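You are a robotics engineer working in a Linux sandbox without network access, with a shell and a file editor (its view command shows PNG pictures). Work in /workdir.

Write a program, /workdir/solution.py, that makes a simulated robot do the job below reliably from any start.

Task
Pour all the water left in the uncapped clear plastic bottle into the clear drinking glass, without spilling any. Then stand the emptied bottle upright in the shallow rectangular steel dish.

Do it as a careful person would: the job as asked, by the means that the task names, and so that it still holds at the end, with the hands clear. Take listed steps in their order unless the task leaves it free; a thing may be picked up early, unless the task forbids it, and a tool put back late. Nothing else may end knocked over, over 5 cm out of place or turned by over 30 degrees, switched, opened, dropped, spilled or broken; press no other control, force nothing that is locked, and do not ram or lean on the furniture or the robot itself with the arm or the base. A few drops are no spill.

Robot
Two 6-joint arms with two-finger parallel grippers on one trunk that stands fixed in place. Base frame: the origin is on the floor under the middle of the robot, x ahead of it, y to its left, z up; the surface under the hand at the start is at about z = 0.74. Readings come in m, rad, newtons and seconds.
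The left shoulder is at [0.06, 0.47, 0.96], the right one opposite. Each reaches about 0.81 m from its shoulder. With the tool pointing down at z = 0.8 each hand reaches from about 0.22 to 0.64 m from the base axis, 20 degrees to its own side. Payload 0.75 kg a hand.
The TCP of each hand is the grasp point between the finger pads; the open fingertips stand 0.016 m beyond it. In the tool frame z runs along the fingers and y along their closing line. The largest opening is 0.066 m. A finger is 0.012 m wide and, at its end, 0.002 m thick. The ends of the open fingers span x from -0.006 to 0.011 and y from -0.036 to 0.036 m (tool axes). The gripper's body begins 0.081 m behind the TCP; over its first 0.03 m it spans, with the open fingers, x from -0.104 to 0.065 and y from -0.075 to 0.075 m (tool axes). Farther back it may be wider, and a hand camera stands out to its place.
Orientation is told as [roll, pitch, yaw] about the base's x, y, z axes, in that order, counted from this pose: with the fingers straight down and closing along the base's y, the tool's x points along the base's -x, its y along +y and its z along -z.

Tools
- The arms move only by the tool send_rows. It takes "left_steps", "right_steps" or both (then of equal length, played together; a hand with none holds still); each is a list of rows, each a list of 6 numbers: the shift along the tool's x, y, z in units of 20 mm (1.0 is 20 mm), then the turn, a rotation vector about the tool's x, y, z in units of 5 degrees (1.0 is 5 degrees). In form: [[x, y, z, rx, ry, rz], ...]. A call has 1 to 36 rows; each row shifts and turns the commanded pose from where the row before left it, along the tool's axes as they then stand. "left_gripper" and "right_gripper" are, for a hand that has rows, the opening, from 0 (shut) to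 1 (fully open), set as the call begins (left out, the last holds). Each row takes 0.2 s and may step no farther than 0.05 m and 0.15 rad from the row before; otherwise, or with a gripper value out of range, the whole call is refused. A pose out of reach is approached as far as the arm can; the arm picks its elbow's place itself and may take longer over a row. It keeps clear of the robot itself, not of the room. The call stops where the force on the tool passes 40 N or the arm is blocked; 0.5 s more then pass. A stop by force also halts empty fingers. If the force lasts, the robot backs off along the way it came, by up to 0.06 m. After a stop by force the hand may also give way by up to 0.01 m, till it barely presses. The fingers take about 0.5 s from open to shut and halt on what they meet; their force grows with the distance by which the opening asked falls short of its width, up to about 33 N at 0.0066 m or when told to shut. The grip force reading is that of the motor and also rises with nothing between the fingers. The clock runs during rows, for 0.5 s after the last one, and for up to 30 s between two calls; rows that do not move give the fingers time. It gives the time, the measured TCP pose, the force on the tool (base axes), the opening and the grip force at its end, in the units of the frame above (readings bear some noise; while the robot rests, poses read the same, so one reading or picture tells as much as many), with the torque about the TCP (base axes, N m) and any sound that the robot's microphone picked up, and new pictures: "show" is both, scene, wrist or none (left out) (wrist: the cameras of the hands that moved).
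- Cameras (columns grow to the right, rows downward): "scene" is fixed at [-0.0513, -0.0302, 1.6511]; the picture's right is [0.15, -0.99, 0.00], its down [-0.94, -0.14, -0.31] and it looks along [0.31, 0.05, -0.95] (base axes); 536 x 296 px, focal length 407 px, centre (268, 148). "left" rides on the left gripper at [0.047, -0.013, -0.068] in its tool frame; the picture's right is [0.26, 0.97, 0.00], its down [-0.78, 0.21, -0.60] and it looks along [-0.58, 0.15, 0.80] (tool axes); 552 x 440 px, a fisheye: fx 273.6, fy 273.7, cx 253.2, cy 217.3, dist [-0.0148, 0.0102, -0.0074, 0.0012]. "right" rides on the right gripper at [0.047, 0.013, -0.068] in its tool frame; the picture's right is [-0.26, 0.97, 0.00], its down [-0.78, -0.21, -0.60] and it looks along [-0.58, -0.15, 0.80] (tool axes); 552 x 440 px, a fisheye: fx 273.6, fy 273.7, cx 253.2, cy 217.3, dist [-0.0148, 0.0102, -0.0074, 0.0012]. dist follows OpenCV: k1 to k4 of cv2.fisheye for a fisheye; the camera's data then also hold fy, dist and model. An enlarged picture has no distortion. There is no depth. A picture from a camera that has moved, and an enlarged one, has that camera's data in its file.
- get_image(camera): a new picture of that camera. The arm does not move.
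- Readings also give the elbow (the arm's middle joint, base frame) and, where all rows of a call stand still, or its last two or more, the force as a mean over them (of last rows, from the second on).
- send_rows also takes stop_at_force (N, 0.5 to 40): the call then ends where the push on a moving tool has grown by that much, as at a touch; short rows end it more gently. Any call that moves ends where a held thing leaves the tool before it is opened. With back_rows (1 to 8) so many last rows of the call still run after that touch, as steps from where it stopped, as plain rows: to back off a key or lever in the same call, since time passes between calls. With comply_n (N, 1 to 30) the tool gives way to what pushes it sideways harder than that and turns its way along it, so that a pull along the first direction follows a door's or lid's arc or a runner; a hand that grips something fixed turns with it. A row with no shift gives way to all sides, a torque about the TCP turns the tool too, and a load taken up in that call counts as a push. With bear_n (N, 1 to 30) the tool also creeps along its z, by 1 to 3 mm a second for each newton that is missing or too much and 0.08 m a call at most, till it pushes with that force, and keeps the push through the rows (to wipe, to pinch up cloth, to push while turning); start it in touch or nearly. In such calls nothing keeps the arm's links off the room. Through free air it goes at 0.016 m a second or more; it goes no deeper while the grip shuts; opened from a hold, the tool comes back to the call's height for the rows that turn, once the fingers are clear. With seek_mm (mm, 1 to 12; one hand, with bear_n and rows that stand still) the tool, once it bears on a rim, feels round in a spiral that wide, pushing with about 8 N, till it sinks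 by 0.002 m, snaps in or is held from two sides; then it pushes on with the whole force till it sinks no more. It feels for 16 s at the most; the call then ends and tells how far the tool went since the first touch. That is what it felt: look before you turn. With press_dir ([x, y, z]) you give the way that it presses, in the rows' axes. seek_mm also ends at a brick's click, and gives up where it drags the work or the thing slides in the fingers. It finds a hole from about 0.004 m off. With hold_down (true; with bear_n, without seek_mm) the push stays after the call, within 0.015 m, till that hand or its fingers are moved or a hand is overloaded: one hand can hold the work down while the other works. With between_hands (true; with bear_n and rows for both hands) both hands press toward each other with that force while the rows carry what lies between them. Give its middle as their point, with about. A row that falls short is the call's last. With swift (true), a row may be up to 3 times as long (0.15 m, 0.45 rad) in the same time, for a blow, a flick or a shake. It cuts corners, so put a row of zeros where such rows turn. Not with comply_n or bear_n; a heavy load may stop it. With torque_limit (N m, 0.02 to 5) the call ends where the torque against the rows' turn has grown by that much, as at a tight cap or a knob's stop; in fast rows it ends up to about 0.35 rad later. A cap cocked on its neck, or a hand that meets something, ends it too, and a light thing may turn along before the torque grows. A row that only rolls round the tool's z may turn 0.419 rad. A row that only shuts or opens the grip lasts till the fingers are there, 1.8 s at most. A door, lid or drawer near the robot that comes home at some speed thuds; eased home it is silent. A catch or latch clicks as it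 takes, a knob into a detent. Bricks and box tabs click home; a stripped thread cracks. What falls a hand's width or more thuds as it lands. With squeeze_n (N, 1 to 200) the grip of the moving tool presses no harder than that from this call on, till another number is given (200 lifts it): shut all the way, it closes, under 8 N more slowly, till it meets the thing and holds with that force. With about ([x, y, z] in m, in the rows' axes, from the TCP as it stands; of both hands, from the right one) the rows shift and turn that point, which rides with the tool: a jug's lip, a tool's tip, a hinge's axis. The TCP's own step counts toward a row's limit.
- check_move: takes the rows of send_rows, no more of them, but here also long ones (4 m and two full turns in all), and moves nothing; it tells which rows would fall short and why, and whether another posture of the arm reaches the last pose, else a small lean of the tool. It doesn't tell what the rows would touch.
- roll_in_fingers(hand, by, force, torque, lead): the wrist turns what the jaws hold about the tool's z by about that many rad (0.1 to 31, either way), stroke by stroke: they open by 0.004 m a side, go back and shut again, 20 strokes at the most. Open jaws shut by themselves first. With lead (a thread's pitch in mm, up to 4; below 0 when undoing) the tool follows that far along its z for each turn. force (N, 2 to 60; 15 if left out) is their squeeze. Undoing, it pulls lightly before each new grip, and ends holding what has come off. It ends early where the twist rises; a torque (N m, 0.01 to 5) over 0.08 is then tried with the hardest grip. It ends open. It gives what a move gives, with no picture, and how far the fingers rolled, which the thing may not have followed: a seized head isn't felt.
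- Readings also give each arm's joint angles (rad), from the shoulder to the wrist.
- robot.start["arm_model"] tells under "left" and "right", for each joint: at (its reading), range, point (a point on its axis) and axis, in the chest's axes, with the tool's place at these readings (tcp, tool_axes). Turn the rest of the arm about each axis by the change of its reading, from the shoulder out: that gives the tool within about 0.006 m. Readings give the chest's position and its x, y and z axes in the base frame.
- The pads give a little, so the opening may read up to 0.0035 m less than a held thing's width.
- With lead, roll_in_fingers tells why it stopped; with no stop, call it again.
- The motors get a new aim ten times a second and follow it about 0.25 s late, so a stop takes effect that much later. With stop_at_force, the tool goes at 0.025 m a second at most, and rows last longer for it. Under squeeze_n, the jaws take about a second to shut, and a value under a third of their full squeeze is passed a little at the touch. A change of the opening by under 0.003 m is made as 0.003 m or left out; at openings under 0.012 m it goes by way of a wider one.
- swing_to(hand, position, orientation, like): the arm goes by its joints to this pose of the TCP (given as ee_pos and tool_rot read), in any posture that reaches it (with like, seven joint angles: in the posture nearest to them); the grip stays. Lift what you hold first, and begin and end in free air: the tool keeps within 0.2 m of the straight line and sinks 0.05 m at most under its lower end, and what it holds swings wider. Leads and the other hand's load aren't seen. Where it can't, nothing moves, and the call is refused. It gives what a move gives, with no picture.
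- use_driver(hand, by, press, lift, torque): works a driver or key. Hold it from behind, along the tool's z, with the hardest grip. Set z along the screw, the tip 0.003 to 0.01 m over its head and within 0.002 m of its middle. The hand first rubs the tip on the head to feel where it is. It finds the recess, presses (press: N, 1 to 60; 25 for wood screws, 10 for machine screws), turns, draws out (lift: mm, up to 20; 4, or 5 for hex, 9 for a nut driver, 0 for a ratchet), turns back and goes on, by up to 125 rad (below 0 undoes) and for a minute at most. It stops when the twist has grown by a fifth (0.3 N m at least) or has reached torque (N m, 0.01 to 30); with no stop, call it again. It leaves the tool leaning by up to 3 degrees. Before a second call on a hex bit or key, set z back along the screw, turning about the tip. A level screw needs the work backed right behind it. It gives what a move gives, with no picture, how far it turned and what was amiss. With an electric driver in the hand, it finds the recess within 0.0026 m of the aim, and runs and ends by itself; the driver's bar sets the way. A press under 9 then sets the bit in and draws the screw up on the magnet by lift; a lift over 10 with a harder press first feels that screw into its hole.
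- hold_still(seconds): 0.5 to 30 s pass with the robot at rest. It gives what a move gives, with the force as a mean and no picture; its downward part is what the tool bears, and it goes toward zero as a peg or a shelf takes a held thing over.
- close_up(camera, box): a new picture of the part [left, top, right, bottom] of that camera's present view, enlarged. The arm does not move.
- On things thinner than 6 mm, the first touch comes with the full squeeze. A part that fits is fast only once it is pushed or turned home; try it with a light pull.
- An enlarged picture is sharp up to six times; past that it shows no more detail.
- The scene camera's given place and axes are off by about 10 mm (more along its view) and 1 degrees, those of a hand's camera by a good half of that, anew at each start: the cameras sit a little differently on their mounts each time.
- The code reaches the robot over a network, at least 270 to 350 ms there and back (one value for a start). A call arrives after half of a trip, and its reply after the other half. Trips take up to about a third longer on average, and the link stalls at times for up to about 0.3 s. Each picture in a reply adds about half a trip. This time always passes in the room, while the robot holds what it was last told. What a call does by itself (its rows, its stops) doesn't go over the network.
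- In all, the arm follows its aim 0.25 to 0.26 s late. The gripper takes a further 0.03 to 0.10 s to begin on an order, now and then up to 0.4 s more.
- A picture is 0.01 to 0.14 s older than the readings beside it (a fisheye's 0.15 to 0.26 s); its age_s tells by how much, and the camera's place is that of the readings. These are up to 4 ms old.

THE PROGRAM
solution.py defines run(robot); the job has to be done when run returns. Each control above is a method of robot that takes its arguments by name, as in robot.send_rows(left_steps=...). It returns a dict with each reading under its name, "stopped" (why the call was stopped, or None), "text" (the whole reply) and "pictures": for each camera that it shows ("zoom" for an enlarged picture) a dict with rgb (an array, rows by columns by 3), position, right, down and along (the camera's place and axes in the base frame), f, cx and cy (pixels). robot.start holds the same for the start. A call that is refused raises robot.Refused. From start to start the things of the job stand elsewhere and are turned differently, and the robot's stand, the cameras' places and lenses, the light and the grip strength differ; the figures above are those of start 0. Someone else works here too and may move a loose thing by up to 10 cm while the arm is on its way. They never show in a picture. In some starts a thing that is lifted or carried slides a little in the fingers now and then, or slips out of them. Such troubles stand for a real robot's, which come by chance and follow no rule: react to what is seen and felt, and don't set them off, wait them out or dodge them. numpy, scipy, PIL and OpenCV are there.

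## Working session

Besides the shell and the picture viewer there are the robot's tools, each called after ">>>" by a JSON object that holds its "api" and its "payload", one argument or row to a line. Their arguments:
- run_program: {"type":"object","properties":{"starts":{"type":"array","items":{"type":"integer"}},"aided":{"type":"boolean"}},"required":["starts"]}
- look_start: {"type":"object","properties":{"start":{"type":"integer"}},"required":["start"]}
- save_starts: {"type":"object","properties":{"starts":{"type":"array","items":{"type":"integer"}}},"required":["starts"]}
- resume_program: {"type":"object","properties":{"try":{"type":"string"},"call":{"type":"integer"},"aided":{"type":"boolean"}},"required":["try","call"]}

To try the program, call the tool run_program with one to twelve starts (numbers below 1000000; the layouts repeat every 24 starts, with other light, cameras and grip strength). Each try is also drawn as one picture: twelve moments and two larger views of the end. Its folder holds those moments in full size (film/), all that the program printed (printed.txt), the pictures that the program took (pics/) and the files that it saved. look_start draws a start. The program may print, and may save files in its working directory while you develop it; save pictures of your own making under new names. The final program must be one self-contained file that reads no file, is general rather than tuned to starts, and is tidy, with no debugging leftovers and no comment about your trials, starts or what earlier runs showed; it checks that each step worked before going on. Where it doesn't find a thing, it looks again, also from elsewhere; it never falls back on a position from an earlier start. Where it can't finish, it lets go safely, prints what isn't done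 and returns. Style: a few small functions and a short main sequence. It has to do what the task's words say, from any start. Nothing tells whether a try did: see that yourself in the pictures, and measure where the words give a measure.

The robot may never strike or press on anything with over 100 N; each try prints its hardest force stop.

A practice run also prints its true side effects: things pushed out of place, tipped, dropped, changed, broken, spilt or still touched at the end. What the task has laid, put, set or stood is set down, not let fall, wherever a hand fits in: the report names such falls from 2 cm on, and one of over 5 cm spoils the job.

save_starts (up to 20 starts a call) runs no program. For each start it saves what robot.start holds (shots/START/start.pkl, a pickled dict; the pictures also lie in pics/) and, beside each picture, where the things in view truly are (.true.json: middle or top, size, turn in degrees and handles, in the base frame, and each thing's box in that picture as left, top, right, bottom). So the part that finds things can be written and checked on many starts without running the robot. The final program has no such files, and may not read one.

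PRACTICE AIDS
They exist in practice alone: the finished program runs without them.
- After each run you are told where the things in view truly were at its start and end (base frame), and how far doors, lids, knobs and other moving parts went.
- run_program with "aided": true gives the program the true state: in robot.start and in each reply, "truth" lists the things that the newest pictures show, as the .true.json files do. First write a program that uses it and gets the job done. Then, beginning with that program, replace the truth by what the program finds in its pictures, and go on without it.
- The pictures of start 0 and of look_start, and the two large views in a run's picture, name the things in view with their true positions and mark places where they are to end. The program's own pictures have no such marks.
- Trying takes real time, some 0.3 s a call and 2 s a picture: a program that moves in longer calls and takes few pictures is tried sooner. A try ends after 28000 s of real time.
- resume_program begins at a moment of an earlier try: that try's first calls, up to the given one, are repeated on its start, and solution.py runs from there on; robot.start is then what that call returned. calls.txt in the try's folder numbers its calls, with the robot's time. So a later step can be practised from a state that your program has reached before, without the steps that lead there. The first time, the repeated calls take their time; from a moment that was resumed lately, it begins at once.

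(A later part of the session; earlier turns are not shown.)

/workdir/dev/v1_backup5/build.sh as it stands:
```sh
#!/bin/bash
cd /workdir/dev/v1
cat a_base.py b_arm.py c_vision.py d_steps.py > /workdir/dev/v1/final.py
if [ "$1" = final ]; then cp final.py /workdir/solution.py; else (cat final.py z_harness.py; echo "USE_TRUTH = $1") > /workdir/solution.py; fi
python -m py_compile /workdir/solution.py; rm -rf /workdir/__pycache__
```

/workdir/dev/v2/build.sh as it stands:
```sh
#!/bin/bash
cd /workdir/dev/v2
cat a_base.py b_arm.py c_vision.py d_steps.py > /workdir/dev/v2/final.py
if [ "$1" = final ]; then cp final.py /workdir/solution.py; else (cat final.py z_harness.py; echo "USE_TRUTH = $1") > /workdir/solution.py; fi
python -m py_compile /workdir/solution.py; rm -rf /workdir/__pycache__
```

```bash
cd /workdir/dev/v2; ./build.sh False; cat rep.py; cat ed.py; cat map.py; cat plan7.py; cat show.py; cat wet.py
```

```text
import sys,glob,pickle,re,numpy as np
for r in sorted(glob.glob('/workdir/runs/'+sys.argv[1]+'*'),key=lambda r:int(r.split('start')[-1])):
    txt=open(r+'/out.txt').read().split('\n'); L=pickle.load(open(r+'/log.pkl','rb'))
    ev=[]; lastw={}; lastpos={}
    for l in txt:
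        m=re.match(r'\s*([\d.]+) ([lr]) (\S+)\s+\[(.*?)\] w (\S+) (.*)',l)
        if m:
            t,side,wh,p,w,rest=m.groups(); w=float(w); wh=wh.replace('stand_in_dish','sid')
            if 'stopped' in rest: ev.append(f'{t} STOP {wh} {rest[:70]}')
            if wh.endswith('clasp/fingers') and w<0.06: ev.append(f'{t} {side} clasp {w*1000:.0f}')
            elif 0.01<lastw.get(side,0)<0.06 and w<lastw[side]-0.0015: ev.append(f'{t} slide {lastw[side]*1000:.0f}>{w*1000:.0f} {wh.split("/",1)[-1]}')
            lastw[side]=w
            f=re.search(r'\] (\d+) ([\d.]+)',rest)
            if f and int(f.group(1))<12 and 0.01<w<0.0645 and 'touch' not in wh and 'clasp' not in wh:
                hg=(float(p.split()[2])-float(f.group(2)))*1000
                if abs(hg-lastw.get('hang',0))>6: ev.append(f'{t} hang {hg:.0f} t{f.group(1)} {wh.split("/")[-1]}'); lastw['hang']=hg
        elif 'NOT THERE' in l or ('None None' in l and 'survey' not in l): ev.append('!!'+l.strip()[:70])
        elif 'Error' in l or 'Traceback' in l: ev.append(l)
    for i,l in enumerate(L):
        for k in ('tumbler','steel parts dish'):
            t=l['truth'].get(k)
            if t:
                if k in lastpos and np.linalg.norm(np.subtract(t['centre'],lastpos[k]))>0.003: ev.append(f'MOVED {k} {lastpos[k]}>{t["centre"]} at {i} {l["where"]}')
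                lastpos[k]=t['centre']
        if l['got'] and l['true'] and l['reach'] and np.linalg.norm(l['got'][0]-l['true'][0])>0.07: ev.append(f'FALSE {i} {l["thing"]} {l["where"]} {l["fits"][-1][1]:.2f}')
    bs=[l['truth']['water bottle']['centre'] for l in L if l['truth'].get('water bottle') and ('survey' in l['where'] or 'pour/pick_up' in l['where'])]
    for u,v in zip(bs,bs[1:]):
        if np.linalg.norm(np.subtract(u,v))>0.015: ev.append(f'MOVED bottle {u}>{v}')
    b=L[-1]['truth']['water bottle']; d=L[-1]['truth']['steel parts dish']
    mins={k:min([l['fits'][-1][1] for l in L if l['thing']==k and l['got'] and l['reach']] or [0]) for k in ('bottle','glass','dish')}
    n68=sum('tip_out/measure' in l['where'] for l in L); nlow=sum('lower_into/measure' in l['where'] for l in L); ns=sum('survey' in l['where'] for l in L)
    print(r.split('/')[-1],'end',(np.subtract(b['centre'],d['centre'])*1000).round(),b['tilt'],'min',[round(float(v),2) for v in mins.values()],'n',ns,n68,nlow,open(r+'/printed.txt').read().strip()[-150:])
    print('     ','; '.join(ev))
def edit(f,*pairs):
    d=open(f).read()
    for a,b in pairs:
        assert d.count(a)==1,(f,d.count(a),a)
        d=d.replace(a,b)
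    open(f,'w').write(d)
def replace(f,start,end,new):
    d=open(f).read(); a=d.index(start); b=d.index(end,a+1) if end else len(d)
    open(f,'w').write(d[:a]+new+d[b:])
from vis import *
exec(open('d_steps.py').read())
class Rb:
    class Refused(Exception): pass
d,th=load(0); r=Rb(); r.start=d; arms=[Arm(r,'left'),Arm(r,'right')]
rng=np.random.default_rng(0)
def path_ok(h,place,R):
    rim=standing(GLASS,place).p+np.clip(rng.normal(0,.02,3),-.045,.045); droop=rng.uniform(-5,10); q=LEVEL_POSTURE
    for t in (0,25,50,70,90,105,120,134):
        q=h.solve(pour_pose(h,rim,R,t,droop),q)
        if q is None: return False
    return True
xs=np.arange(.2,.53,.04); print('   ',*[f'{x:13.2f}' for x in xs])
for y in np.arange(.44,-.01,-.06):
    o=f'{y:.2f}'
    for x in xs:
        pl=dict(glass=np.array([x,y,.8])); t0=time.time(); P=[plan(h,GLASS,pl) for h in arms]; k=int(P[1][1]>P[0][1]+.1); R,e=P[k]
        o+=f' {"lr"[k]}{e:5.2f}@{np.degrees(np.arctan2(R[1,2],R[0,2])):4.0f}/{sum(not path_ok(arms[k],pl["glass"],R) for _ in range(20)):<2d}'[:14].ljust(14)
    print(o)
print(time.time()-t0)
from vis import *
exec(open('d_steps.py').read())
class Rb:
    class Refused(Exception): pass
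def room(pose, glass):
    c=pose.p+CORNERS@pose.R.T
    return np.maximum(np.linalg.norm((c-glass)[:,:2],axis=1)-0.055, c[:,2]-0.832).min()
SLANT=np.radians(float(sys.argv[1])); SKEW=np.radians(float(sys.argv[2]))
for s in range(24):
    d,th=load(s); r=Rb(); r.start=d; L,Rt=Arm(r,'left'),Arm(r,'right')
    pl={t.name:np.array(th[NAMES[t.name]]['centre']) for t in (BOTTLE,GLASS,DISH)}
    o=f'{s:2d} '
    for h in (L,Rt):
        P=[plan(h,t,pl) for t in THINGS]
        o+=h.side[0]+' '+' '.join(f'{e:5.2f}@{np.degrees(np.arctan2(R[1,2],R[0,2])):4.0f}' for R,e in P)+f' room {room(Pose(at_height(pl["bottle"],TABLE+GRIP),P[0][0]),pl["glass"]):.3f} | '
    print(o)
R=level(-np.pi/2); rim=np.array([.4,.2,.832])
print([(t,round(room(pour_pose(L,rim,R,t),rim),3),pour_pose(L,rim,R,t).p) for t in (0,30,50,68,90,110,120,134,145)])
from vis import *
TH={t.name:t for t in (BOTTLE,GLASS,DISH)}
def tile(run,i,k,size=400,crop=True):
    L=pickle.load(open(f'/workdir/runs/{run}/log.pkl','rb'))[i]; pic=L['pics'][min(k,len(L['pics'])-1)]
    items=[(TH[L['thing']],Pose(*L['got']))] if L['got'] else []
    if k==0 or not items:
        im=np.zeros((552,552,3),np.uint8); h,w=pic['rgb'].shape[:2]; im[:h,:w]=pic['rgb']
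        for t,P in items:
            for z in project(pic,P.p+t.outline[::2,:3]@P.R.T): cv2.circle(im,(int(z.real),int(z.imag)),1,(255,0,255),-1)
        im=cv2.resize(im,(size,size),interpolation=cv2.INTER_AREA); cv2.putText(im,f"{run} {i} {L['thing']}",(3,size-5),0,0.45,(255,255,0),1); return im
    return draw(pic,items,size,0.1,f"{run} {i} {L['thing']}")
if __name__=='__main__':
    items=eval(sys.argv[1]); n=int(sys.argv[2]) if len(sys.argv)>2 else 4
    sheet([tile(r,i,k,1600//n) for r,i,k in items],n)
from vis import *
import glob
tiles=[]
for r in sorted(glob.glob('/workdir/runs/'+sys.argv[1]+'*')):
    L=pickle.load(open(r+'/log.pkl','rb'))
    S=[l for l in L if l['thing']=='glass' and 'still' in l]; dry=[l for l in S if l['truth']['water bottle']['tilt']<92][-1]
    A,B=dry['pics'][0],S[-1]['pics'][0]
    a,b=[cv2.GaussianBlur(p['rgb'].astype(np.float32),(0,0),1.2) for p in (A,B)]
    if a.shape!=b.shape: b=cv2.resize(b,a.shape[1::-1])
    d=np.log((b+5)/(a+5)).mean(2); d-=cv2.medianBlur(np.clip(128+d*200,0,255).astype(np.uint8),41)/200-.64; d=np.clip(128+d*900,0,255).astype(np.uint8)
    im=np.zeros((552,552,3),np.uint8); im[:d.shape[0],:d.shape[1]]=d[...,None]; n=int(sys.argv[2]); im=cv2.resize(im,(1500//n,1500//n),interpolation=cv2.INTER_AREA)
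    cv2.putText(im,r.split('/')[-1],(3,14),0,0.45,(255,255,0),1); tiles.append(im)
sheet(tiles,n)
```

>>> {"api": "run_program", "payload": {
  "starts": [1025,1044,1045,1050,1051,1052],
  "aided": true
}}

```text
start 1025: the program ran to its end; ended at 368 s after 201 calls; force stops 0; side effects: none; picture: runs/027_start1025/film.png
truly, at the start (base frame, m): water bottle middle [0.256, 0.033, 0.846], turned -161.0 degrees; tumbler middle [0.333, 0.296, 0.786], turned 27.0 degrees; steel parts dish top [0.305, -0.235, 0.742], turned -104.0 degrees; kitchen scale tare button middle [0.479, 0.285, 0.759], slid to -0.0 (shut 0.0, open 0.002); throttle stick middle [0.568, 0.147, 0.806], turned to -26.0 degrees (shut -26.0, open 26.0); rudder gimbal middle [0.582, 0.147, 0.777], turned to 0.0 degrees (shut 0.0, open 26.0); elevator stick middle [0.582, 0.053, 0.81], turned to 0.0 degrees (shut 0.0, open 26.0); radio transmitter middle [0.584, 0.1, 0.768], turned -90.0 degrees; aileron gimbal middle [0.582, 0.053, 0.777], turned to 0.0 degrees (shut 0.0, open 26.0); kitchen scale middle [0.565, 0.34, 0.749], turned -90.0 degrees; steel parts dish middle [0.305, -0.235, 0.75], turned -104.0 degrees; lid middle [0.35, 0.45, 0.746], turned -90.0 degrees; steel box latch middle [0.695, 0.23, 0.817], turned to -0.0 degrees (shut 0.0, open 110.0); checker step key middle [0.512, -0.138, 0.759], slid to -0.0 (shut 0.0, open 0.002); cell checker middle [0.53, -0.11, 0.749], turned -90.0 degrees
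truly, at the end (base frame, m): water bottle middle [0.311, -0.238, 0.849], turned -173.0 degrees; tumbler middle [0.333, 0.296, 0.786], turned 27.0 degrees; steel parts dish top [0.306, -0.234, 0.742], turned -104.0 degrees; steel parts dish middle [0.306, -0.234, 0.75], turned -104.0 degrees; three-cell battery pack middle [0.528, -0.346, 0.754], turned -76.0 degrees; transmitter power switch middle [0.542, 0.105, 0.79], slid to 0.0 (shut 0.0, open 0.01); elevator stick middle [0.582, 0.053, 0.81], turned to 0.0 degrees (shut 0.0, open 26.0); checker step key middle [0.512, -0.138, 0.759], slid to -0.0 (shut 0.0, open 0.002); throttle stick middle [0.568, 0.147, 0.806], turned to -26.0 degrees (shut -26.0, open 26.0); aileron gimbal middle [0.582, 0.053, 0.777], turned to 0.0 degrees (shut 0.0, open 26.0); radio transmitter middle [0.584, 0.1, 0.768], turned -90.0 degrees; cell checker middle [0.53, -0.11, 0.749], turned -90.0 degrees; four-cell battery pack middle [0.6, -0.331, 0.754], turned -99.0 degrees
truly, parts that move: kitchen scale tare button slides from 0 (shut) to 2 (open) mm: -0 at the start, -0 to -0 on the way, -0 at the end; throttle stick turns from -26 (shut) to 26 (open) degrees: -26 at the start, -26 to -26 on the way, -26 at the end; rudder gimbal turns from 0 (shut) to 26 (open) degrees: 0 at the start, 0 to 0 on the way, 0 at the end; elevator stick turns from 0 (shut) to 26 (open) degrees: 0 at the start, 0 to 0 on the way, 0 at the end; aileron gimbal turns from 0 (shut) to 26 (open) degrees: 0 at the start, 0 to 0 on the way, 0 at the end; steel box latch turns from 0 (shut) to 110 (open) degrees: -0 at the start, -0 to -0 on the way, -0 at the end; checker step key slides from 0 (shut) to 2 (open) mm: -0 at the start, -0 to -0 on the way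, -0 at the end; transmitter power switch slides from 0 (shut) to 10 (open) mm: 0 at the start, 0 to 0 on the way, 0 at the end

start 1044: the program ran to its end; ended at 275 s after 153 calls; force stops 0; side effects: none; picture: runs/027_start1044/film.png
truly, at the start (base frame, m): water bottle middle [0.402, 0.102, 0.846], turned 32.0 degrees; tumbler middle [0.276, 0.354, 0.786], turned 81.0 degrees; steel parts dish top [0.312, -0.212, 0.742], turned 64.0 degrees; steel parts dish middle [0.312, -0.212, 0.75], turned 64.0 degrees; elevator stick middle [0.582, 0.053, 0.81], turned to 0.0 degrees (shut 0.0, open 26.0); cell checker middle [0.53, -0.11, 0.749], turned -90.0 degrees; aileron gimbal middle [0.582, 0.053, 0.777], turned to 0.0 degrees (shut 0.0, open 26.0); radio transmitter middle [0.584, 0.1, 0.768], turned -90.0 degrees; rudder gimbal middle [0.582, 0.147, 0.777], turned to 0.0 degrees (shut 0.0, open 26.0); checker lead middle [0.599, -0.15, 0.743]; checker plug middle [0.629, -0.206, 0.745], turned 175.0 degrees; kitchen scale tare button middle [0.479, 0.285, 0.759], slid to -0.0 (shut 0.0, open 0.002); three-cell battery pack middle [0.528, -0.346, 0.754], turned -76.0 degrees
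truly, at the end (base frame, m): water bottle middle [0.316, -0.216, 0.849], turned 46.0 degrees; tumbler middle [0.276, 0.354, 0.786], turned 81.0 degrees; steel parts dish top [0.313, -0.212, 0.742], turned 64.0 degrees; steel parts dish middle [0.313, -0.212, 0.75], turned 64.0 degrees; three-cell battery pack middle [0.528, -0.346, 0.754], turned -76.0 degrees; transmitter power switch middle [0.542, 0.105, 0.79], slid to 0.0 (shut 0.0, open 0.01); elevator stick middle [0.582, 0.053, 0.81], turned to 0.0 degrees (shut 0.0, open 26.0); throttle stick middle [0.568, 0.147, 0.806], turned to -26.0 degrees (shut -26.0, open 26.0); cell checker middle [0.53, -0.11, 0.749], turned -90.0 degrees; four-cell battery pack middle [0.6, -0.331, 0.754], turned -99.0 degrees; aileron gimbal middle [0.582, 0.053, 0.777], turned to 0.0 degrees (shut 0.0, open 26.0); radio transmitter middle [0.584, 0.1, 0.768], turned -90.0 degrees
truly, parts that move: elevator stick turns from 0 (shut) to 26 (open) degrees: 0 at the start, 0 to 0 on the way, 0 at the end; aileron gimbal turns from 0 (shut) to 26 (open) degrees: 0 at the start, 0 to 0 on the way, 0 at the end; rudder gimbal turns from 0 (shut) to 26 (open) degrees: 0 at the start, 0 to 0 on the way, 0 at the end; kitchen scale tare button slides from 0 (shut) to 2 (open) mm: -0 at the start, -0 to -0 on the way, -0 at the end; steel box latch turns from 0 (shut) to 110 (open) degrees: -0 at the start, -0 to -0 on the way, -0 at the end; throttle stick turns from -26 (shut) to 26 (open) degrees: -26 at the start, -26 to -26 on the way, -26 at the end; transmitter power switch slides from 0 (shut) to 10 (open) mm: 0 at the start, 0 to 0 on the way, 0 at the end; left case latch turns from 0 (shut) to 146 (open) degrees: 146 at the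 start, 146 to 146 on the way, 146 at the end

start 1045: the program ran to its end; ended at 275 s after 157 calls; force stops 0; side effects: none; picture: runs/027_start1045/film.png
truly, at the start (base frame, m): water bottle middle [0.405, 0.047, 0.846], turned 19.0 degrees; tumbler middle [0.265, 0.296, 0.786], turned -165.0 degrees; steel parts dish top [0.366, -0.239, 0.742], turned 12.0 degrees; steel parts dish middle [0.366, -0.239, 0.75], turned 12.0 degrees; cell checker middle [0.53, -0.11, 0.749], turned -90.0 degrees; kitchen scale tare button middle [0.479, 0.285, 0.759], slid to -0.0 (shut 0.0, open 0.002); elevator stick middle [0.582, 0.053, 0.81], turned to 0.0 degrees (shut 0.0, open 26.0); radio transmitter middle [0.584, 0.1, 0.768], turned -90.0 degrees; rudder gimbal middle [0.582, 0.147, 0.777], turned to 0.0 degrees (shut 0.0, open 26.0); aileron gimbal middle [0.582, 0.053, 0.777], turned to 0.0 degrees (shut 0.0, open 26.0); checker lead middle [0.599, -0.15, 0.743]; three-cell battery pack middle [0.528, -0.345, 0.754], turned -76.0 degrees; lid middle [0.35, 0.45, 0.746], turned -90.0 degrees; kitchen scale middle [0.565, 0.34, 0.749], turned -90.0 degrees; checker plug middle [0.629, -0.206, 0.745], turned 175.0 degrees; four-cell battery pack middle [0.6, -0.33, 0.754], turned -99.0 degrees
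truly, at the end (base frame, m): water bottle middle [0.37, -0.241, 0.849], turned 21.0 degrees; tumbler middle [0.265, 0.296, 0.786], turned -165.0 degrees; steel parts dish top [0.367, -0.239, 0.742], turned 12.0 degrees; steel parts dish middle [0.367, -0.239, 0.75], turned 12.0 degrees; three-cell battery pack middle [0.528, -0.345, 0.754], turned -76.0 degrees; checker step key middle [0.512, -0.138, 0.759], slid to -0.0 (shut 0.0, open 0.002); elevator stick middle [0.582, 0.053, 0.81], turned to 0.0 degrees (shut 0.0, open 26.0); four-cell battery pack middle [0.6, -0.33, 0.754], turned -99.0 degrees; transmitter power switch middle [0.542, 0.105, 0.79], slid to 0.0 (shut 0.0, open 0.01); cell checker middle [0.53, -0.11, 0.749], turned -90.0 degrees; throttle stick middle [0.568, 0.147, 0.806], turned to -26.0 degrees (shut -26.0, open 26.0); aileron gimbal middle [0.582, 0.053, 0.777], turned to 0.0 degrees (shut 0.0, open 26.0); motor hold switch middle [0.628, 0.034, 0.804], turned to 18.0 degrees (shut -18.0, open 18.0); checker lead middle [0.599, -0.15, 0.743]; checker plug middle [0.629, -0.206, 0.745], turned 175.0 degrees; radio transmitter middle [0.584, 0.1, 0.768], turned -90.0 degrees
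truly, parts that move: kitchen scale tare button slides from 0 (shut) to 2 (open) mm: -0 at the start, -0 to -0 on the way, -0 at the end; elevator stick turns from 0 (shut) to 26 (open) degrees: 0 at the start, 0 to 0 on the way, 0 at the end; rudder gimbal turns from 0 (shut) to 26 (open) degrees: 0 at the start, 0 to 0 on the way, 0 at the end; aileron gimbal turns from 0 (shut) to 26 (open) degrees: 0 at the start, 0 to 0 on the way, 0 at the end; throttle stick turns from -26 (shut) to 26 (open) degrees: -26 at the start, -26 to -26 on the way, -26 at the end; transmitter power switch slides from 0 (shut) to 10 (open) mm: 0 at the start, 0 to 0 on the way, 0 at the end; steel box latch turns from 0 (shut) to 110 (open) degrees: -0 at the start, -0 to -0 on the way, -0 at the end; motor hold switch turns from -18 (shut) to 18 (open) degrees: 18 at the start, 18 to 18 on the way, 18 at the end

start 1050: the program ran to its end; ended at 203 s after 115 calls; force stops 0; side effects: none; picture: runs/027_start1050/film.png
truly, at the start (base frame, m): water bottle middle [0.236, 0.021, 0.846], turned 80.0 degrees; tumbler middle [0.317, 0.312, 0.786], turned -164.0 degrees; steel parts dish top [0.299, -0.213, 0.742], turned 46.0 degrees; kitchen scale tare button middle [0.479, 0.285, 0.759], slid to -0.0 (shut 0.0, open 0.002); throttle stick middle [0.568, 0.147, 0.806], turned to -26.0 degrees (shut -26.0, open 26.0); steel parts dish middle [0.299, -0.213, 0.75], turned 46.0 degrees; checker step key middle [0.512, -0.138, 0.759], slid to -0.0 (shut 0.0, open 0.002); rudder gimbal middle [0.582, 0.147, 0.777], turned to 0.0 degrees (shut 0.0, open 26.0); cell checker middle [0.53, -0.11, 0.749], turned -90.0 degrees; elevator stick middle [0.582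, 0.053, 0.81], turned to 0.0 degrees (shut 0.0, open 26.0); radio transmitter middle [0.584, 0.1, 0.768], turned -90.0 degrees; aileron gimbal middle [0.582, 0.053, 0.777], turned to 0.0 degrees (shut 0.0, open 26.0); kitchen scale middle [0.565, 0.34, 0.749], turned -90.0 degrees; lid middle [0.35, 0.45, 0.746], turned -90.0 degrees; checker lead middle [0.599, -0.15, 0.743]; steel box latch middle [0.695, 0.23, 0.817], turned to -0.0 degrees (shut 0.0, open 110.0)
truly, at the end (base frame, m): water bottle middle [0.294, -0.215, 0.849], turned 109.0 degrees; tumbler middle [0.317, 0.312, 0.786], turned -164.0 degrees; steel parts dish top [0.299, -0.213, 0.742], turned 46.0 degrees; steel parts dish middle [0.299, -0.213, 0.75], turned 46.0 degrees; checker step key middle [0.512, -0.138, 0.759], slid to -0.0 (shut 0.0, open 0.002); cell checker middle [0.53, -0.11, 0.749], turned -90.0 degrees; three-cell battery pack middle [0.528, -0.345, 0.754], turned -76.0 degrees
truly, parts that move: kitchen scale tare button slides from 0 (shut) to 2 (open) mm: -0 at the start, -0 to -0 on the way, -0 at the end; throttle stick turns from -26 (shut) to 26 (open) degrees: -26 at the start, -26 to -26 on the way, -26 at the end; checker step key slides from 0 (shut) to 2 (open) mm: -0 at the start, -0 to -0 on the way, -0 at the end; rudder gimbal turns from 0 (shut) to 26 (open) degrees: 0 at the start, 0 to 0 on the way, 0 at the end; elevator stick turns from 0 (shut) to 26 (open) degrees: 0 at the start, 0 to 0 on the way, 0 at the end; aileron gimbal turns from 0 (shut) to 26 (open) degrees: 0 at the start, 0 to 0 on the way, 0 at the end; steel box latch turns from 0 (shut) to 110 (open) degrees: -0 at the start, -0 to -0 on the way, -0 at the end; transmitter power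 switch slides from 0 (shut) to 10 (open) mm: 0 at the start, 0 to 0 on the way, 0 at the end

start 1051: the program ran to its end; ended at 286 s after 156 calls; force stops 0; side effects: none; picture: runs/027_start1051/film.png
truly, at the start (base frame, m): water bottle middle [0.432, -0.005, 0.846], turned -64.0 degrees; tumbler middle [0.392, 0.144, 0.786], turned 124.0 degrees; steel parts dish top [0.426, -0.25, 0.742], turned 172.0 degrees; steel parts dish middle [0.426, -0.25, 0.75], turned 172.0 degrees; elevator stick middle [0.632, 0.053, 0.81], turned to 0.0 degrees (shut 0.0, open 26.0); kitchen scale tare button middle [0.529, 0.285, 0.759], slid to -0.0 (shut 0.0, open 0.002); radio transmitter middle [0.634, 0.1, 0.768], turned -90.0 degrees
truly, at the end (base frame, m): water bottle middle [0.427, -0.252, 0.849], turned -71.0 degrees; tumbler middle [0.392, 0.144, 0.786], turned 124.0 degrees; steel parts dish top [0.426, -0.25, 0.742], turned 172.0 degrees; steel parts dish middle [0.426, -0.25, 0.75], turned 172.0 degrees; three-cell battery pack middle [0.578, -0.345, 0.754], turned -76.0 degrees; checker step key middle [0.562, -0.138, 0.759], slid to -0.0 (shut 0.0, open 0.002); four-cell battery pack middle [0.65, -0.33, 0.754], turned -99.0 degrees; cell checker middle [0.58, -0.11, 0.749], turned -90.0 degrees; elevator stick middle [0.632, 0.053, 0.81], turned to 0.0 degrees (shut 0.0, open 26.0); checker plug middle [0.679, -0.206, 0.745], turned 175.0 degrees; checker lead middle [0.649, -0.15, 0.743]; throttle stick middle [0.618, 0.147, 0.806], turned to -26.0 degrees (shut -26.0, open 26.0); aileron gimbal middle [0.632, 0.053, 0.777], turned to 0.0 degrees (shut 0.0, open 26.0); three-cell battery pack middle [0.72, -0.31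, 0.754], turned -86.0 degrees
truly, parts that move: elevator stick turns from 0 (shut) to 26 (open) degrees: 0 at the start, 0 to 0 on the way, 0 at the end; kitchen scale tare button slides from 0 (shut) to 2 (open) mm: -0 at the start, -0 to -0 on the way, -0 at the end; rudder gimbal turns from 0 (shut) to 26 (open) degrees: 0 at the start, 0 to 0 on the way, 0 at the end; aileron gimbal turns from 0 (shut) to 26 (open) degrees: 0 at the start, 0 to 0 on the way, 0 at the end; checker step key slides from 0 (shut) to 2 (open) mm: -0 at the start, -0 to -0 on the way, -0 at the end; steel box latch turns from 0 (shut) to 110 (open) degrees: -0 at the start, -0 to -0 on the way, -0 at the end; tester knob turns from -120 (shut) to 120 (open) degrees: 0 at the start, 0 to 0 on the way, 0 at the end; steel box lid turns from 0 (shut) to 100 (open) degrees: -0 at the start, -0 to -0 on the way, -0 at the end

start 1052: the program ran to its end; ended at 82 s after 47 calls; force stops 0; side effects: none; picture: runs/027_start1052/film.png
truly, at the start (base frame, m): water bottle middle [0.291, 0.116, 0.846], turned -154.0 degrees; tumbler middle [0.247, 0.224, 0.786], turned 100.0 degrees; steel parts dish top [0.365, -0.207, 0.742], turned -180.0 degrees; steel parts dish middle [0.365, -0.207, 0.75], turned -180.0 degrees; cell checker middle [0.53, -0.11, 0.749], turned -90.0 degrees; elevator stick middle [0.582, 0.053, 0.81], turned to 0.0 degrees (shut 0.0, open 26.0); aileron gimbal middle [0.582, 0.053, 0.777], turned to 0.0 degrees (shut 0.0, open 26.0); radio transmitter middle [0.584, 0.1, 0.768], turned -90.0 degrees; kitchen scale tare button middle [0.479, 0.285, 0.759], slid to -0.0 (shut 0.0, open 0.002); checker lead middle [0.599, -0.15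, 0.743]; rudder gimbal middle [0.582, 0.147, 0.777], turned to 0.0 degrees (shut 0.0, open 26.0); checker plug middle [0.629, -0.206, 0.745], turned 175.0 degrees; three-cell battery pack middle [0.528, -0.345, 0.754], turned -76.0 degrees
truly, at the end (base frame, m): water bottle middle [0.283, 0.107, 0.846], turned -164.0 degrees; tumbler middle [0.247, 0.224, 0.786], turned 100.0 degrees; steel parts dish top [0.365, -0.207, 0.742], turned -180.0 degrees; kitchen scale tare button middle [0.479, 0.285, 0.759], slid to -0.0 (shut 0.0, open 0.002); elevator stick middle [0.582, 0.053, 0.81], turned to 0.0 degrees (shut 0.0, open 26.0); radio transmitter middle [0.584, 0.1, 0.768], turned -90.0 degrees; rudder gimbal middle [0.582, 0.147, 0.777], turned to 0.0 degrees (shut 0.0, open 26.0); aileron gimbal middle [0.582, 0.053, 0.777], turned to 0.0 degrees (shut 0.0, open 26.0); lid middle [0.35, 0.45, 0.746], turned -90.0 degrees
truly, parts that move: elevator stick turns from 0 (shut) to 26 (open) degrees: 0 at the start, 0 to 0 on the way, 0 at the end; aileron gimbal turns from 0 (shut) to 26 (open) degrees: 0 at the start, 0 to 0 on the way, 0 at the end; kitchen scale tare button slides from 0 (shut) to 2 (open) mm: -0 at the start, -0 to -0 on the way, -0 at the end; rudder gimbal turns from 0 (shut) to 26 (open) degrees: 0 at the start, 0 to 0 on the way, 0 at the end; steel box latch turns from 0 (shut) to 110 (open) degrees: -0 at the start, -0 to -0 on the way, -0 at the end; throttle stick turns from -26 (shut) to 26 (open) degrees: -26 at the start, -26 to -26 on the way, -26 at the end; transmitter power switch slides from 0 (shut) to 10 (open) mm: 0 at the start, 0 to 0 on the way, 0 at the end; steel box lid turns from 0 (shut) to 100 (open) degrees: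 -0 at the start, -0 to -0 on the way, -0 at the end
Not done: pouring the water into the glass and standing the bottle in the dish, because the left arm can't reach a place that it needs.
```

```bash
cd /workdir/dev/v2; python rep.py 027; tail -40 /workdir/runs/027_start1052/out.txt | cut -c1-220
```

```text
027_start1025 end [ 5. -4. 99.] 0 min [0.51, 0.72, 0.66] n 7 6 6 
      74.0 l clasp 44; 80.6 l clasp 58; 83.1 hang 143 t3 pick_up; 163.7 hang 152 t6 tip; 220.5 r clasp 43; 227.2 r clasp 57; 229.6 hang 105 t1 pick_up; 304.8 r clasp 42; 311.3 r clasp 57
027_start1044 end [ 3. -4. 99.] 0 min [0.48, 0.74, 0.66] n 7 6 2 
      72.2 l clasp 35; 79.0 l clasp 54; 80.9 hang 108 t1 pick_up; 218.3 r clasp 37; 225.1 r clasp 55
027_start1045 end [ 3. -2. 99.] 0 min [0.46, 0.72, 0.69] n 7 6 2 
      69.6 l clasp 48; 75.8 l clasp 57; 77.6 hang 107 t1 pick_up; 165.1 hang 98 t5 carry; 217.0 r clasp 40; 223.6 r clasp 56; 225.5 hang 113 t1 pick_up
027_start1050 end [-5. -2. 99.] 0 min [0.5, 0.73, 0.55] n 6 6 2 
      64.2 l clasp 34; 71.0 l clasp 55; 72.8 hang 103 t1 pick_up
027_start1051 end [ 1. -2. 99.] 0 min [0.48, 0.73, 0.69] n 7 6 3 
      76.0 l clasp 41; 82.8 l clasp 57; 84.7 hang 123 t1 pick_up; 224.4 r clasp 40; 231.2 r clasp 58; 233.1 hang 116 t0 pick_up
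027_start1052 end [-74. 323.  96.] 0 min [0.53, 0.7, 0.71] n 5 0 0 Not done: pouring the water into the glass and standing the bottle in the dish, because the left arm can't reach a place that it needs.
      56.8 l clasp 43; 63.1 l clasp 56; 65.5 slide 56>54 pick_up; 65.5 hang 145 t1 pick_up; 70.2 STOP pour/bring_over/carry stopped in row 7 (left hand): the held thing left the tool; the comman; 70.2 slide 54>24 bring_over/carry; 70.2 hang 213 t0 carry
   2.3 l survey/park/swing                      [0.544 0.42  1.188] w 0.066  [0.291, 0.116, 0.846] 0 0.74 
   4.7 r survey/park/swing                      [ 0.544 -0.419  1.189] w 0.066  [0.291, 0.116, 0.846] 0 0.74 
   7.5 l survey/watch/swing                     [0.358 0.538 1.096] w 0.066  [0.291, 0.116, 0.846] 0 0.74 
   spot 0 survey left bottle [0.268 0.131 0.834] [ 0.056 -0.02   0.998] off [-0.024  0.015 -0.02 ] [0.33 0.46 0.23 0.27 0.61] 2.1s
   spot 1 survey left glass [0.223 0.235 0.816] [ 0.065 -0.035  0.997] off [-0.024  0.011 -0.016] [0.78 0.45 0.33 0.41 0.7 ] 1.0s
   spot 2 survey left dish None None off None [0.47 0.37 0.39 0.41 0.3  0.36] 2.6s
  17.8 l survey/watch/swing                     [0.359 0.379 1.103] w 0.066  [0.291, 0.116, 0.846] 0 0.74 
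   spot 3 survey left dish None None off None [0.41 0.32 0.35 0.49 0.45 0.3 ] 2.6s
  23.4 l survey/watch/swing                     [0.359 0.217 1.102] w 0.066  [0.291, 0.116, 0.846] 0 0.74 
   spot 4 survey left dish [ 0.354 -0.189  0.707] [ 0.014 -0.065  0.998] off [-0.011  0.018 -0.035] [0.73 0.35 0.34 0.38 0.71] 2.2s
  28.6 l survey/park/swing                      [0.538 0.421 1.2  ] w 0.066  [0.291, 0.116, 0.846] 0 0.74 
  31.5 r pour/pick_up/find/watch/swing          [ 0.271 -0.108  1.123] w 0.066  [0.291, 0.116, 0.846] 0 0.74 
   spot 5 pour/pick_up/find right bottle [0.294 0.112 0.841] [-0.001  0.027  1.   ] off [ 0.003 -0.004 -0.014] [0.6  0.35 0.36 0.59 0.66] 2.0s
  37.8 l pour/pick_up/swing                     [0.329 0.236 1.079] w 0.066  [0.291, 0.116, 0.846] 0 0.74 
  39.5 l pour/pick_up/fingers                   [0.328 0.236 1.079] w 0.066  [0.291, 0.116, 0.846] 0 0.74 
   still 6 pour/pick_up bottle 0.57 
  42.8 l pour/pick_up/close_in                  [0.333 0.236 0.908] w 0.066  [0.291, 0.116, 0.846] 0 0.74 
   spot 7 pour/pick_up/close_in left bottle [0.272 0.121 0.844] [ 0.022 -0.031  0.999] off [-0.019  0.005 -0.011] [0.57 0.44 0.56 0.56 0.57] 2.4s
  47.8 l pour/pick_up/close_in                  [0.295 0.196 0.897] w 0.066  [0.291, 0.116, 0.846] 0 0.74 
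   spot 8 pour/pick_up/close_in left bottle [0.274 0.118 0.845] [ 0.018 -0.031  0.999] off [-0.017  0.002 -0.01 ] [0.54 0.52 0.52 0.52 0.53] 1.9s
  52.2 l pour/pick_up/close_in                  [0.292 0.165 0.898] w 0.066  [0.291, 0.116, 0.846] 0 0.74 
   still 9 pour/pick_up/close_in bottle 0.59 
  55.0 l pour/pick_up/close_in                  [0.272 0.109 0.897] w 0.066  [0.291, 0.116, 0.846] 0 0.74 
  56.8 l pour/pick_up/clasp/fingers             [0.273 0.108 0.897] w 0.0429  [0.288, 0.117, 0.847] 2 0.739 
  58.5 l pour/pick_up/clasp/fingers             [0.274 0.107 0.897] w 0.0659  [0.291, 0.116, 0.846] 0 0.74 
  61.3 l pour/pick_up/clasp                     [0.274 0.108 0.846] w 0.0659  [0.29, 0.116, 0.846] 0 0.74 
  63.1 l pour/pick_up/clasp/fingers             [0.274 0.108 0.846] w 0.0563  [0.288, 0.117, 0.847] 0 0.74 
  65.5 l pour/pick_up                           [0.271 0.108 0.885] w 0.054  [0.283, 0.11, 0.847] 1 0.74 
  67.5 r pour/bring_over/carry/park/swing       [ 0.536 -0.422  1.204] w 0.066  [0.283, 0.111, 0.847] 1 0.74 
  70.2 l pour/bring_over/carry                  [0.268 0.111 0.957] w 0.0243 stopped in row 7 (left hand): the held thing left the tool; the commanded pose is now the measured one [0.278, 0.111, 0.851] 0 0.744 ['stopped 
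         err [  15. -110.  -58.] lag [-0.03  -0.003]
  71.4 l give_up/put_back/touch_down            [0.269 0.11  0.956] w 0.0243  [0.28, 0.109, 0.85] 1 0.743 
  72.6 l give_up/put_back/touch_down            [0.27  0.109 0.953] w 0.0243  [0.281, 0.108, 0.847] 1 0.74 
  73.8 l give_up/put_back/touch_down            [0.272 0.108 0.952] w 0.0242  [0.282, 0.108, 0.847] 0 0.74 
  75.5 l give_up/put_back/let_go/fingers        [0.271 0.108 0.951] w 0.066  [0.283, 0.107, 0.846] 0 0.74 
  77.9 l give_up/put_back/let_go                [0.27  0.109 1.009] w 0.066  [0.283, 0.107, 0.846] 0 0.74 
  80.5 l give_up/put_back/let_go                [0.289 0.166 1.055] w 0.066  [0.283, 0.107, 0.846] 0 0.74 
  82.0 l give_up/put_back/let_go                [0.288 0.166 1.079] w 0.066  [0.283, 0.107, 0.846] 0 0.74 
```

View /workdir/runs/027_start1052/film.png

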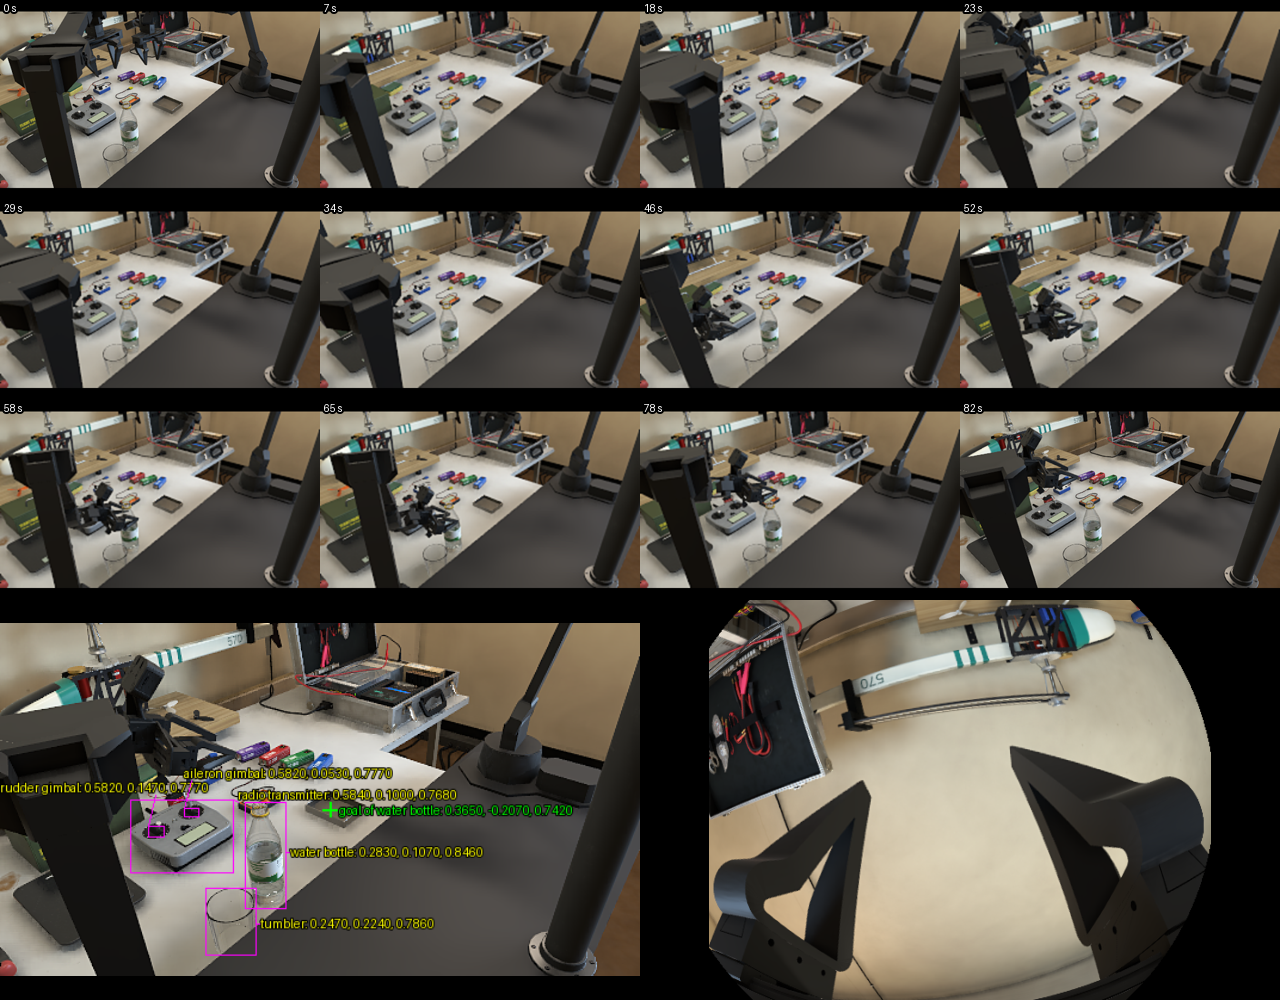

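```bash
cd /workdir/dev/v2; awk '$1>229 || /spot|still|err/' /workdir/runs/027_start1025/out.txt | sed -n '/stand_in_dish\/bring_over/,$p' | cut -c1-210 | sed 's/stand_in_dish/sid/' | head -60; cat vis.py
```

```text
 231.9 l sid/bring_over/carry/park/swing [0.544 0.421 1.191] w 0.066  [0.24, 0.019, 0.886] 1 0.779 
 238.8 r sid/bring_over/carry         [ 0.291 -0.319  0.916] w 0.057  [0.311, -0.328, 0.917] 4 0.808 
 240.9 l sid/bring_over/find/watch/swing [ 0.283 -0.021  1.128] w 0.066  [0.311, -0.328, 0.917] 4 0.808 
   spot 30 sid/bring_over/find left dish [ 0.302 -0.247  0.75 ] [0.02  0.048 0.999] off [-0.003 -0.012  0.008] [0.68 0.5  0.43 0.25 0.7 ] 2.0s
 246.6 r sid/lower_into               [ 0.302 -0.247  0.931] w 0.057  [0.322, -0.256, 0.932] 5 0.823 
         err [-0. -0.  4.] lag [-0.027 -0.005]
   still 31 sid/lower_into dish 0.65 
   spot 32 sid/lower_into/measure left bottle [ 0.322 -0.259  0.954] [-0.071 -0.006  0.997] off [-0.    -0.003  0.012] [0.58 0.59 0.31 0.59 0.59] 1.8s
 252.4 r sid/lower_into               [ 0.288 -0.225  0.878] w 0.057  [0.307, -0.235, 0.877] 2 0.77 
   still 33 sid/lower_into dish 0.49 
   spot 34 sid/lower_into/measure left bottle [ 0.306 -0.235  0.901] [0.029 0.063 0.998] off [-0.002 -0.001  0.015] [0.57 0.58 0.56 0.56 0.56] 1.7s
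 258.1 r sid/lower_into               [ 0.285 -0.229  0.853] w 0.057  [0.305, -0.239, 0.851] 1 0.744 
 259.4 r sid/lower_into/touch_down    [ 0.285 -0.228  0.851] w 0.0571  [0.306, -0.238, 0.85] 1 0.742 
 260.7 r sid/lower_into/touch_down    [ 0.288 -0.226  0.851] w 0.0572  [0.308, -0.236, 0.85] 1 0.742 
   spot 35 sid/lower_into/stands_in left bottle [ 0.308 -0.237  0.873] [0.014 0.055 0.998] off [-0.001 -0.002  0.014] [0.58 0.58 0.31 0.22 0.59] 1.7s
   still 36 sid/lower_into/stands_in dish 0.54 
 266.1 r sid/let_go/fingers           [ 0.29  -0.227  0.845] w 0.066  [0.309, -0.237, 0.849] 0 0.743 
 268.8 r sid/let_go                   [ 0.289 -0.227  0.903] w 0.066  [0.309, -0.237, 0.849] 0 0.743 
 271.5 r sid/let_go                   [ 0.289 -0.285  0.953] w 0.066  [0.309, -0.237, 0.849] 0 0.743 
 274.0 r sid/let_go                   [ 0.287 -0.286  1.08 ] w 0.066  [0.309, -0.237, 0.849] 0 0.743 
   spot 37 sid/stands_in left bottle [ 0.307 -0.235  0.876] [0.008 0.053 0.999] off [-0.002  0.002  0.018] [0.65 0.64 0.33 0.3  0.66] 1.8s
   still 38 sid/stands_in dish 0.53 
 279.8 l sid/pick_up/find/watch/swing [ 0.29  -0.081  1.129] w 0.066  [0.309, -0.237, 0.849] 0 0.743 
   spot 39 sid/pick_up/find left bottle [ 0.305 -0.236  0.874] [0.01  0.051 0.999] off [-0.004  0.001  0.016] [0.61 0.36 0.62 0.58 0.66] 2.1s
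 284.7 r sid/pick_up/swing            [ 0.29  -0.364  1.08 ] w 0.066  [0.309, -0.237, 0.849] 0 0.743 
 286.4 r sid/pick_up/fingers          [ 0.29  -0.365  1.08 ] w 0.066  [0.309, -0.237, 0.849] 0 0.743 
   still 40 sid/pick_up bottle 0.57 
 290.1 r sid/pick_up/close_in         [ 0.292 -0.364  0.909] w 0.066  [0.309, -0.237, 0.849] 0 0.743 
   spot 41 sid/pick_up/close_in right bottle [ 0.276 -0.235  0.854] [0.04  0.005 0.999] off [-0.033  0.002 -0.004] [0.63 0.62 0.62 0.63 0.62] 2.5s
 295.3 r sid/pick_up/close_in         [ 0.268 -0.316  0.907] w 0.066  [0.309, -0.237, 0.849] 0 0.743 
   spot 42 sid/pick_up/close_in right bottle [ 0.28  -0.233  0.854] [0.031 0.008 0.999] off [-0.03   0.004 -0.004] [0.59 0.58 0.58 0.55 0.59] 2.0s
 300.0 r sid/pick_up/close_in         [ 0.28  -0.283  0.907] w 0.066  [0.309, -0.237, 0.849] 0 0.743 
   still 43 sid/pick_up/close_in bottle 0.56 
 302.9 r sid/pick_up/close_in         [ 0.282 -0.224  0.907] w 0.066  [0.309, -0.237, 0.849] 0 0.743 
 304.8 r sid/pick_up/clasp/fingers    [ 0.284 -0.224  0.907] w 0.0419  [0.303, -0.237, 0.85] 1 0.743 
 306.5 r sid/pick_up/clasp/fingers    [ 0.285 -0.224  0.906] w 0.0659  [0.305, -0.237, 0.849] 0 0.743 
 309.4 r sid/pick_up/clasp            [ 0.284 -0.224  0.853] w 0.0659  [0.305, -0.237, 0.849] 0 0.743 
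 311.3 r sid/pick_up/clasp/fingers    [ 0.284 -0.223  0.854] w 0.0571  [0.303, -0.237, 0.85] 0 0.743 
 313.2 r sid/pick_up                  [ 0.285 -0.222  0.893] w 0.0571  [0.304, -0.235, 0.89] 1 0.783 
 315.7 l sid/bring_over/carry/park/swing [0.541 0.422 1.2  ] w 0.066  [0.303, -0.235, 0.89] 1 0.783 
 319.6 r sid/bring_over/carry         [ 0.302 -0.307  0.915] w 0.0565  [0.321, -0.319, 0.915] 3 0.806 
 321.6 l sid/bring_over/find/watch/swing [0.301 0.039 1.12 ] w 0.066  [0.322, -0.319, 0.915] 3 0.806 
   spot 44 sid/bring_over/find left dish [ 0.308 -0.246  0.753] [0.012 0.051 0.999] off [ 0.002 -0.011  0.011] [0.67 0.66 0.36 0.31 0.7 ] 2.0s
 327.1 r sid/lower_into               [ 0.31  -0.247  0.927] w 0.0565  [0.329, -0.26, 0.928] 4 0.819 
   still 45 sid/lower_into dish 0.70 
   spot 46 sid/lower_into/measure left bottle [ 0.335 -0.269  0.947] [-0.024 -0.108  0.994] off [ 0.006 -0.008  0.01 ] [0.61 0.59 0.26 0.56 0.59] 2.0s
 332.9 r sid/lower_into               [ 0.284 -0.216  0.883] w 0.0565  [0.303, -0.229, 0.883] 7 0.772 
   still 47 sid/lower_into dish 0.56 
   spot 48 sid/lower_into/measure left bottle [ 0.306 -0.228  0.907] [0.037 0.154 0.987] off [ 0.004 -0.     0.017] [0.57 0.57 0.55 0.53 0.56] 1.8s
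 338.1 r sid/lower_into               [ 0.29  -0.227  0.88 ] w 0.0565  [0.31, -0.241, 0.878] 1 0.771 
   still 49 sid/lower_into dish 0.58 
   spot 50 sid/lower_into/measure left bottle [ 0.313 -0.243  0.902] [0.    0.056 0.998] off [ 0.004 -0.003  0.015] [0.57 0.25 0.55 0.54 0.55] 1.7s
 343.1 r sid/lower_into               [ 0.287 -0.223  0.88 ] w 0.0565  [0.307, -0.236, 0.879] 1 0.772 
   still 51 sid/lower_into dish 0.54 
   spot 52 sid/lower_into/measure left bottle [ 0.31  -0.237  0.903] [0.013 0.05  0.999] off [ 0.004 -0.001  0.016] [0.57 0.26 0.57 0.55 0.57] 1.8s
 348.8 r sid/lower_into               [ 0.288 -0.224  0.855] w 0.0565  [0.308, -0.238, 0.853] 1 0.746 
 350.1 r sid/lower_into/touch_down    [ 0.289 -0.224  0.852] w 0.0565  [0.309, -0.238, 0.85] 1 0.743 
 351.5 r sid/lower_into/touch_down    [ 0.29  -0.223  0.852] w 0.0566  [0.31, -0.237, 0.85] 1 0.742 
   spot 53 sid/lower_into/stands_in left bottle [ 0.314 -0.237  0.875] [0.007 0.059 0.998] off [ 0.004 -0.002  0.016] [0.57 0.29 0.3  0.58 0.59] 1.7s
   still 54 sid/lower_into/stands_in dish 0.50 
import sys,time,pickle; sys.path.insert(0,'/workdir/dev')
exec(''.join(open('/workdir/dev/v2/'+f).read() for f in ('a_base.py','b_arm.py','c_vision.py')))
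from common import load
np.set_printoptions(precision=3,suppress=True,linewidth=220)
NAMES={'bottle':'water bottle','glass':'tumbler','dish':'steel parts dish',"bottle's neck":'water bottle'}
def draw(pic,items,size=400,pad=0.25,text=''):
    allp=np.concatenate([project(pic,P.p+t.outline[:,:3]@P.R.T) for t,P in items]) if items else np.array([0,552+440j])
    c=complex((allp.real.min()+allp.real.max())/2,(allp.imag.min()+allp.imag.max())/2); h=max(np.ptp(allp.real),np.ptp(allp.imag))*(0.5+pad)
    k=size/(2*h); M=np.array([[k,0,size/2-k*c.real],[0,k,size/2-k*c.imag]])
    im=cv2.warpAffine(np.ascontiguousarray(pic['rgb']),M,(size,size),flags=cv2.INTER_CUBIC)
    for t,P in items:
        u=(project(pic,P.p+(t.outline[:,:3]+t.outline[:,3:6])/2@P.R.T)-c)*k+size/2*(1+1j)
        for z in u: cv2.circle(im,(int(z.real*16),int(z.imag*16)),14,(255,0,255),-1,cv2.LINE_AA,4)
    cv2.putText(im,text,(3,14),0,0.45,(0,0,0),3); cv2.putText(im,text,(3,14),0,0.45,(255,255,0),1)
    return im
def sheet(tiles,n,name='/workdir/dev/w.png'):
    tiles=list(tiles)
    while len(tiles)%n: tiles.append(0*tiles[0])
    cv2.imwrite(name,np.vstack([np.hstack(tiles[i:i+n]) for i in range(0,len(tiles),n)])[:,:,::-1])
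```

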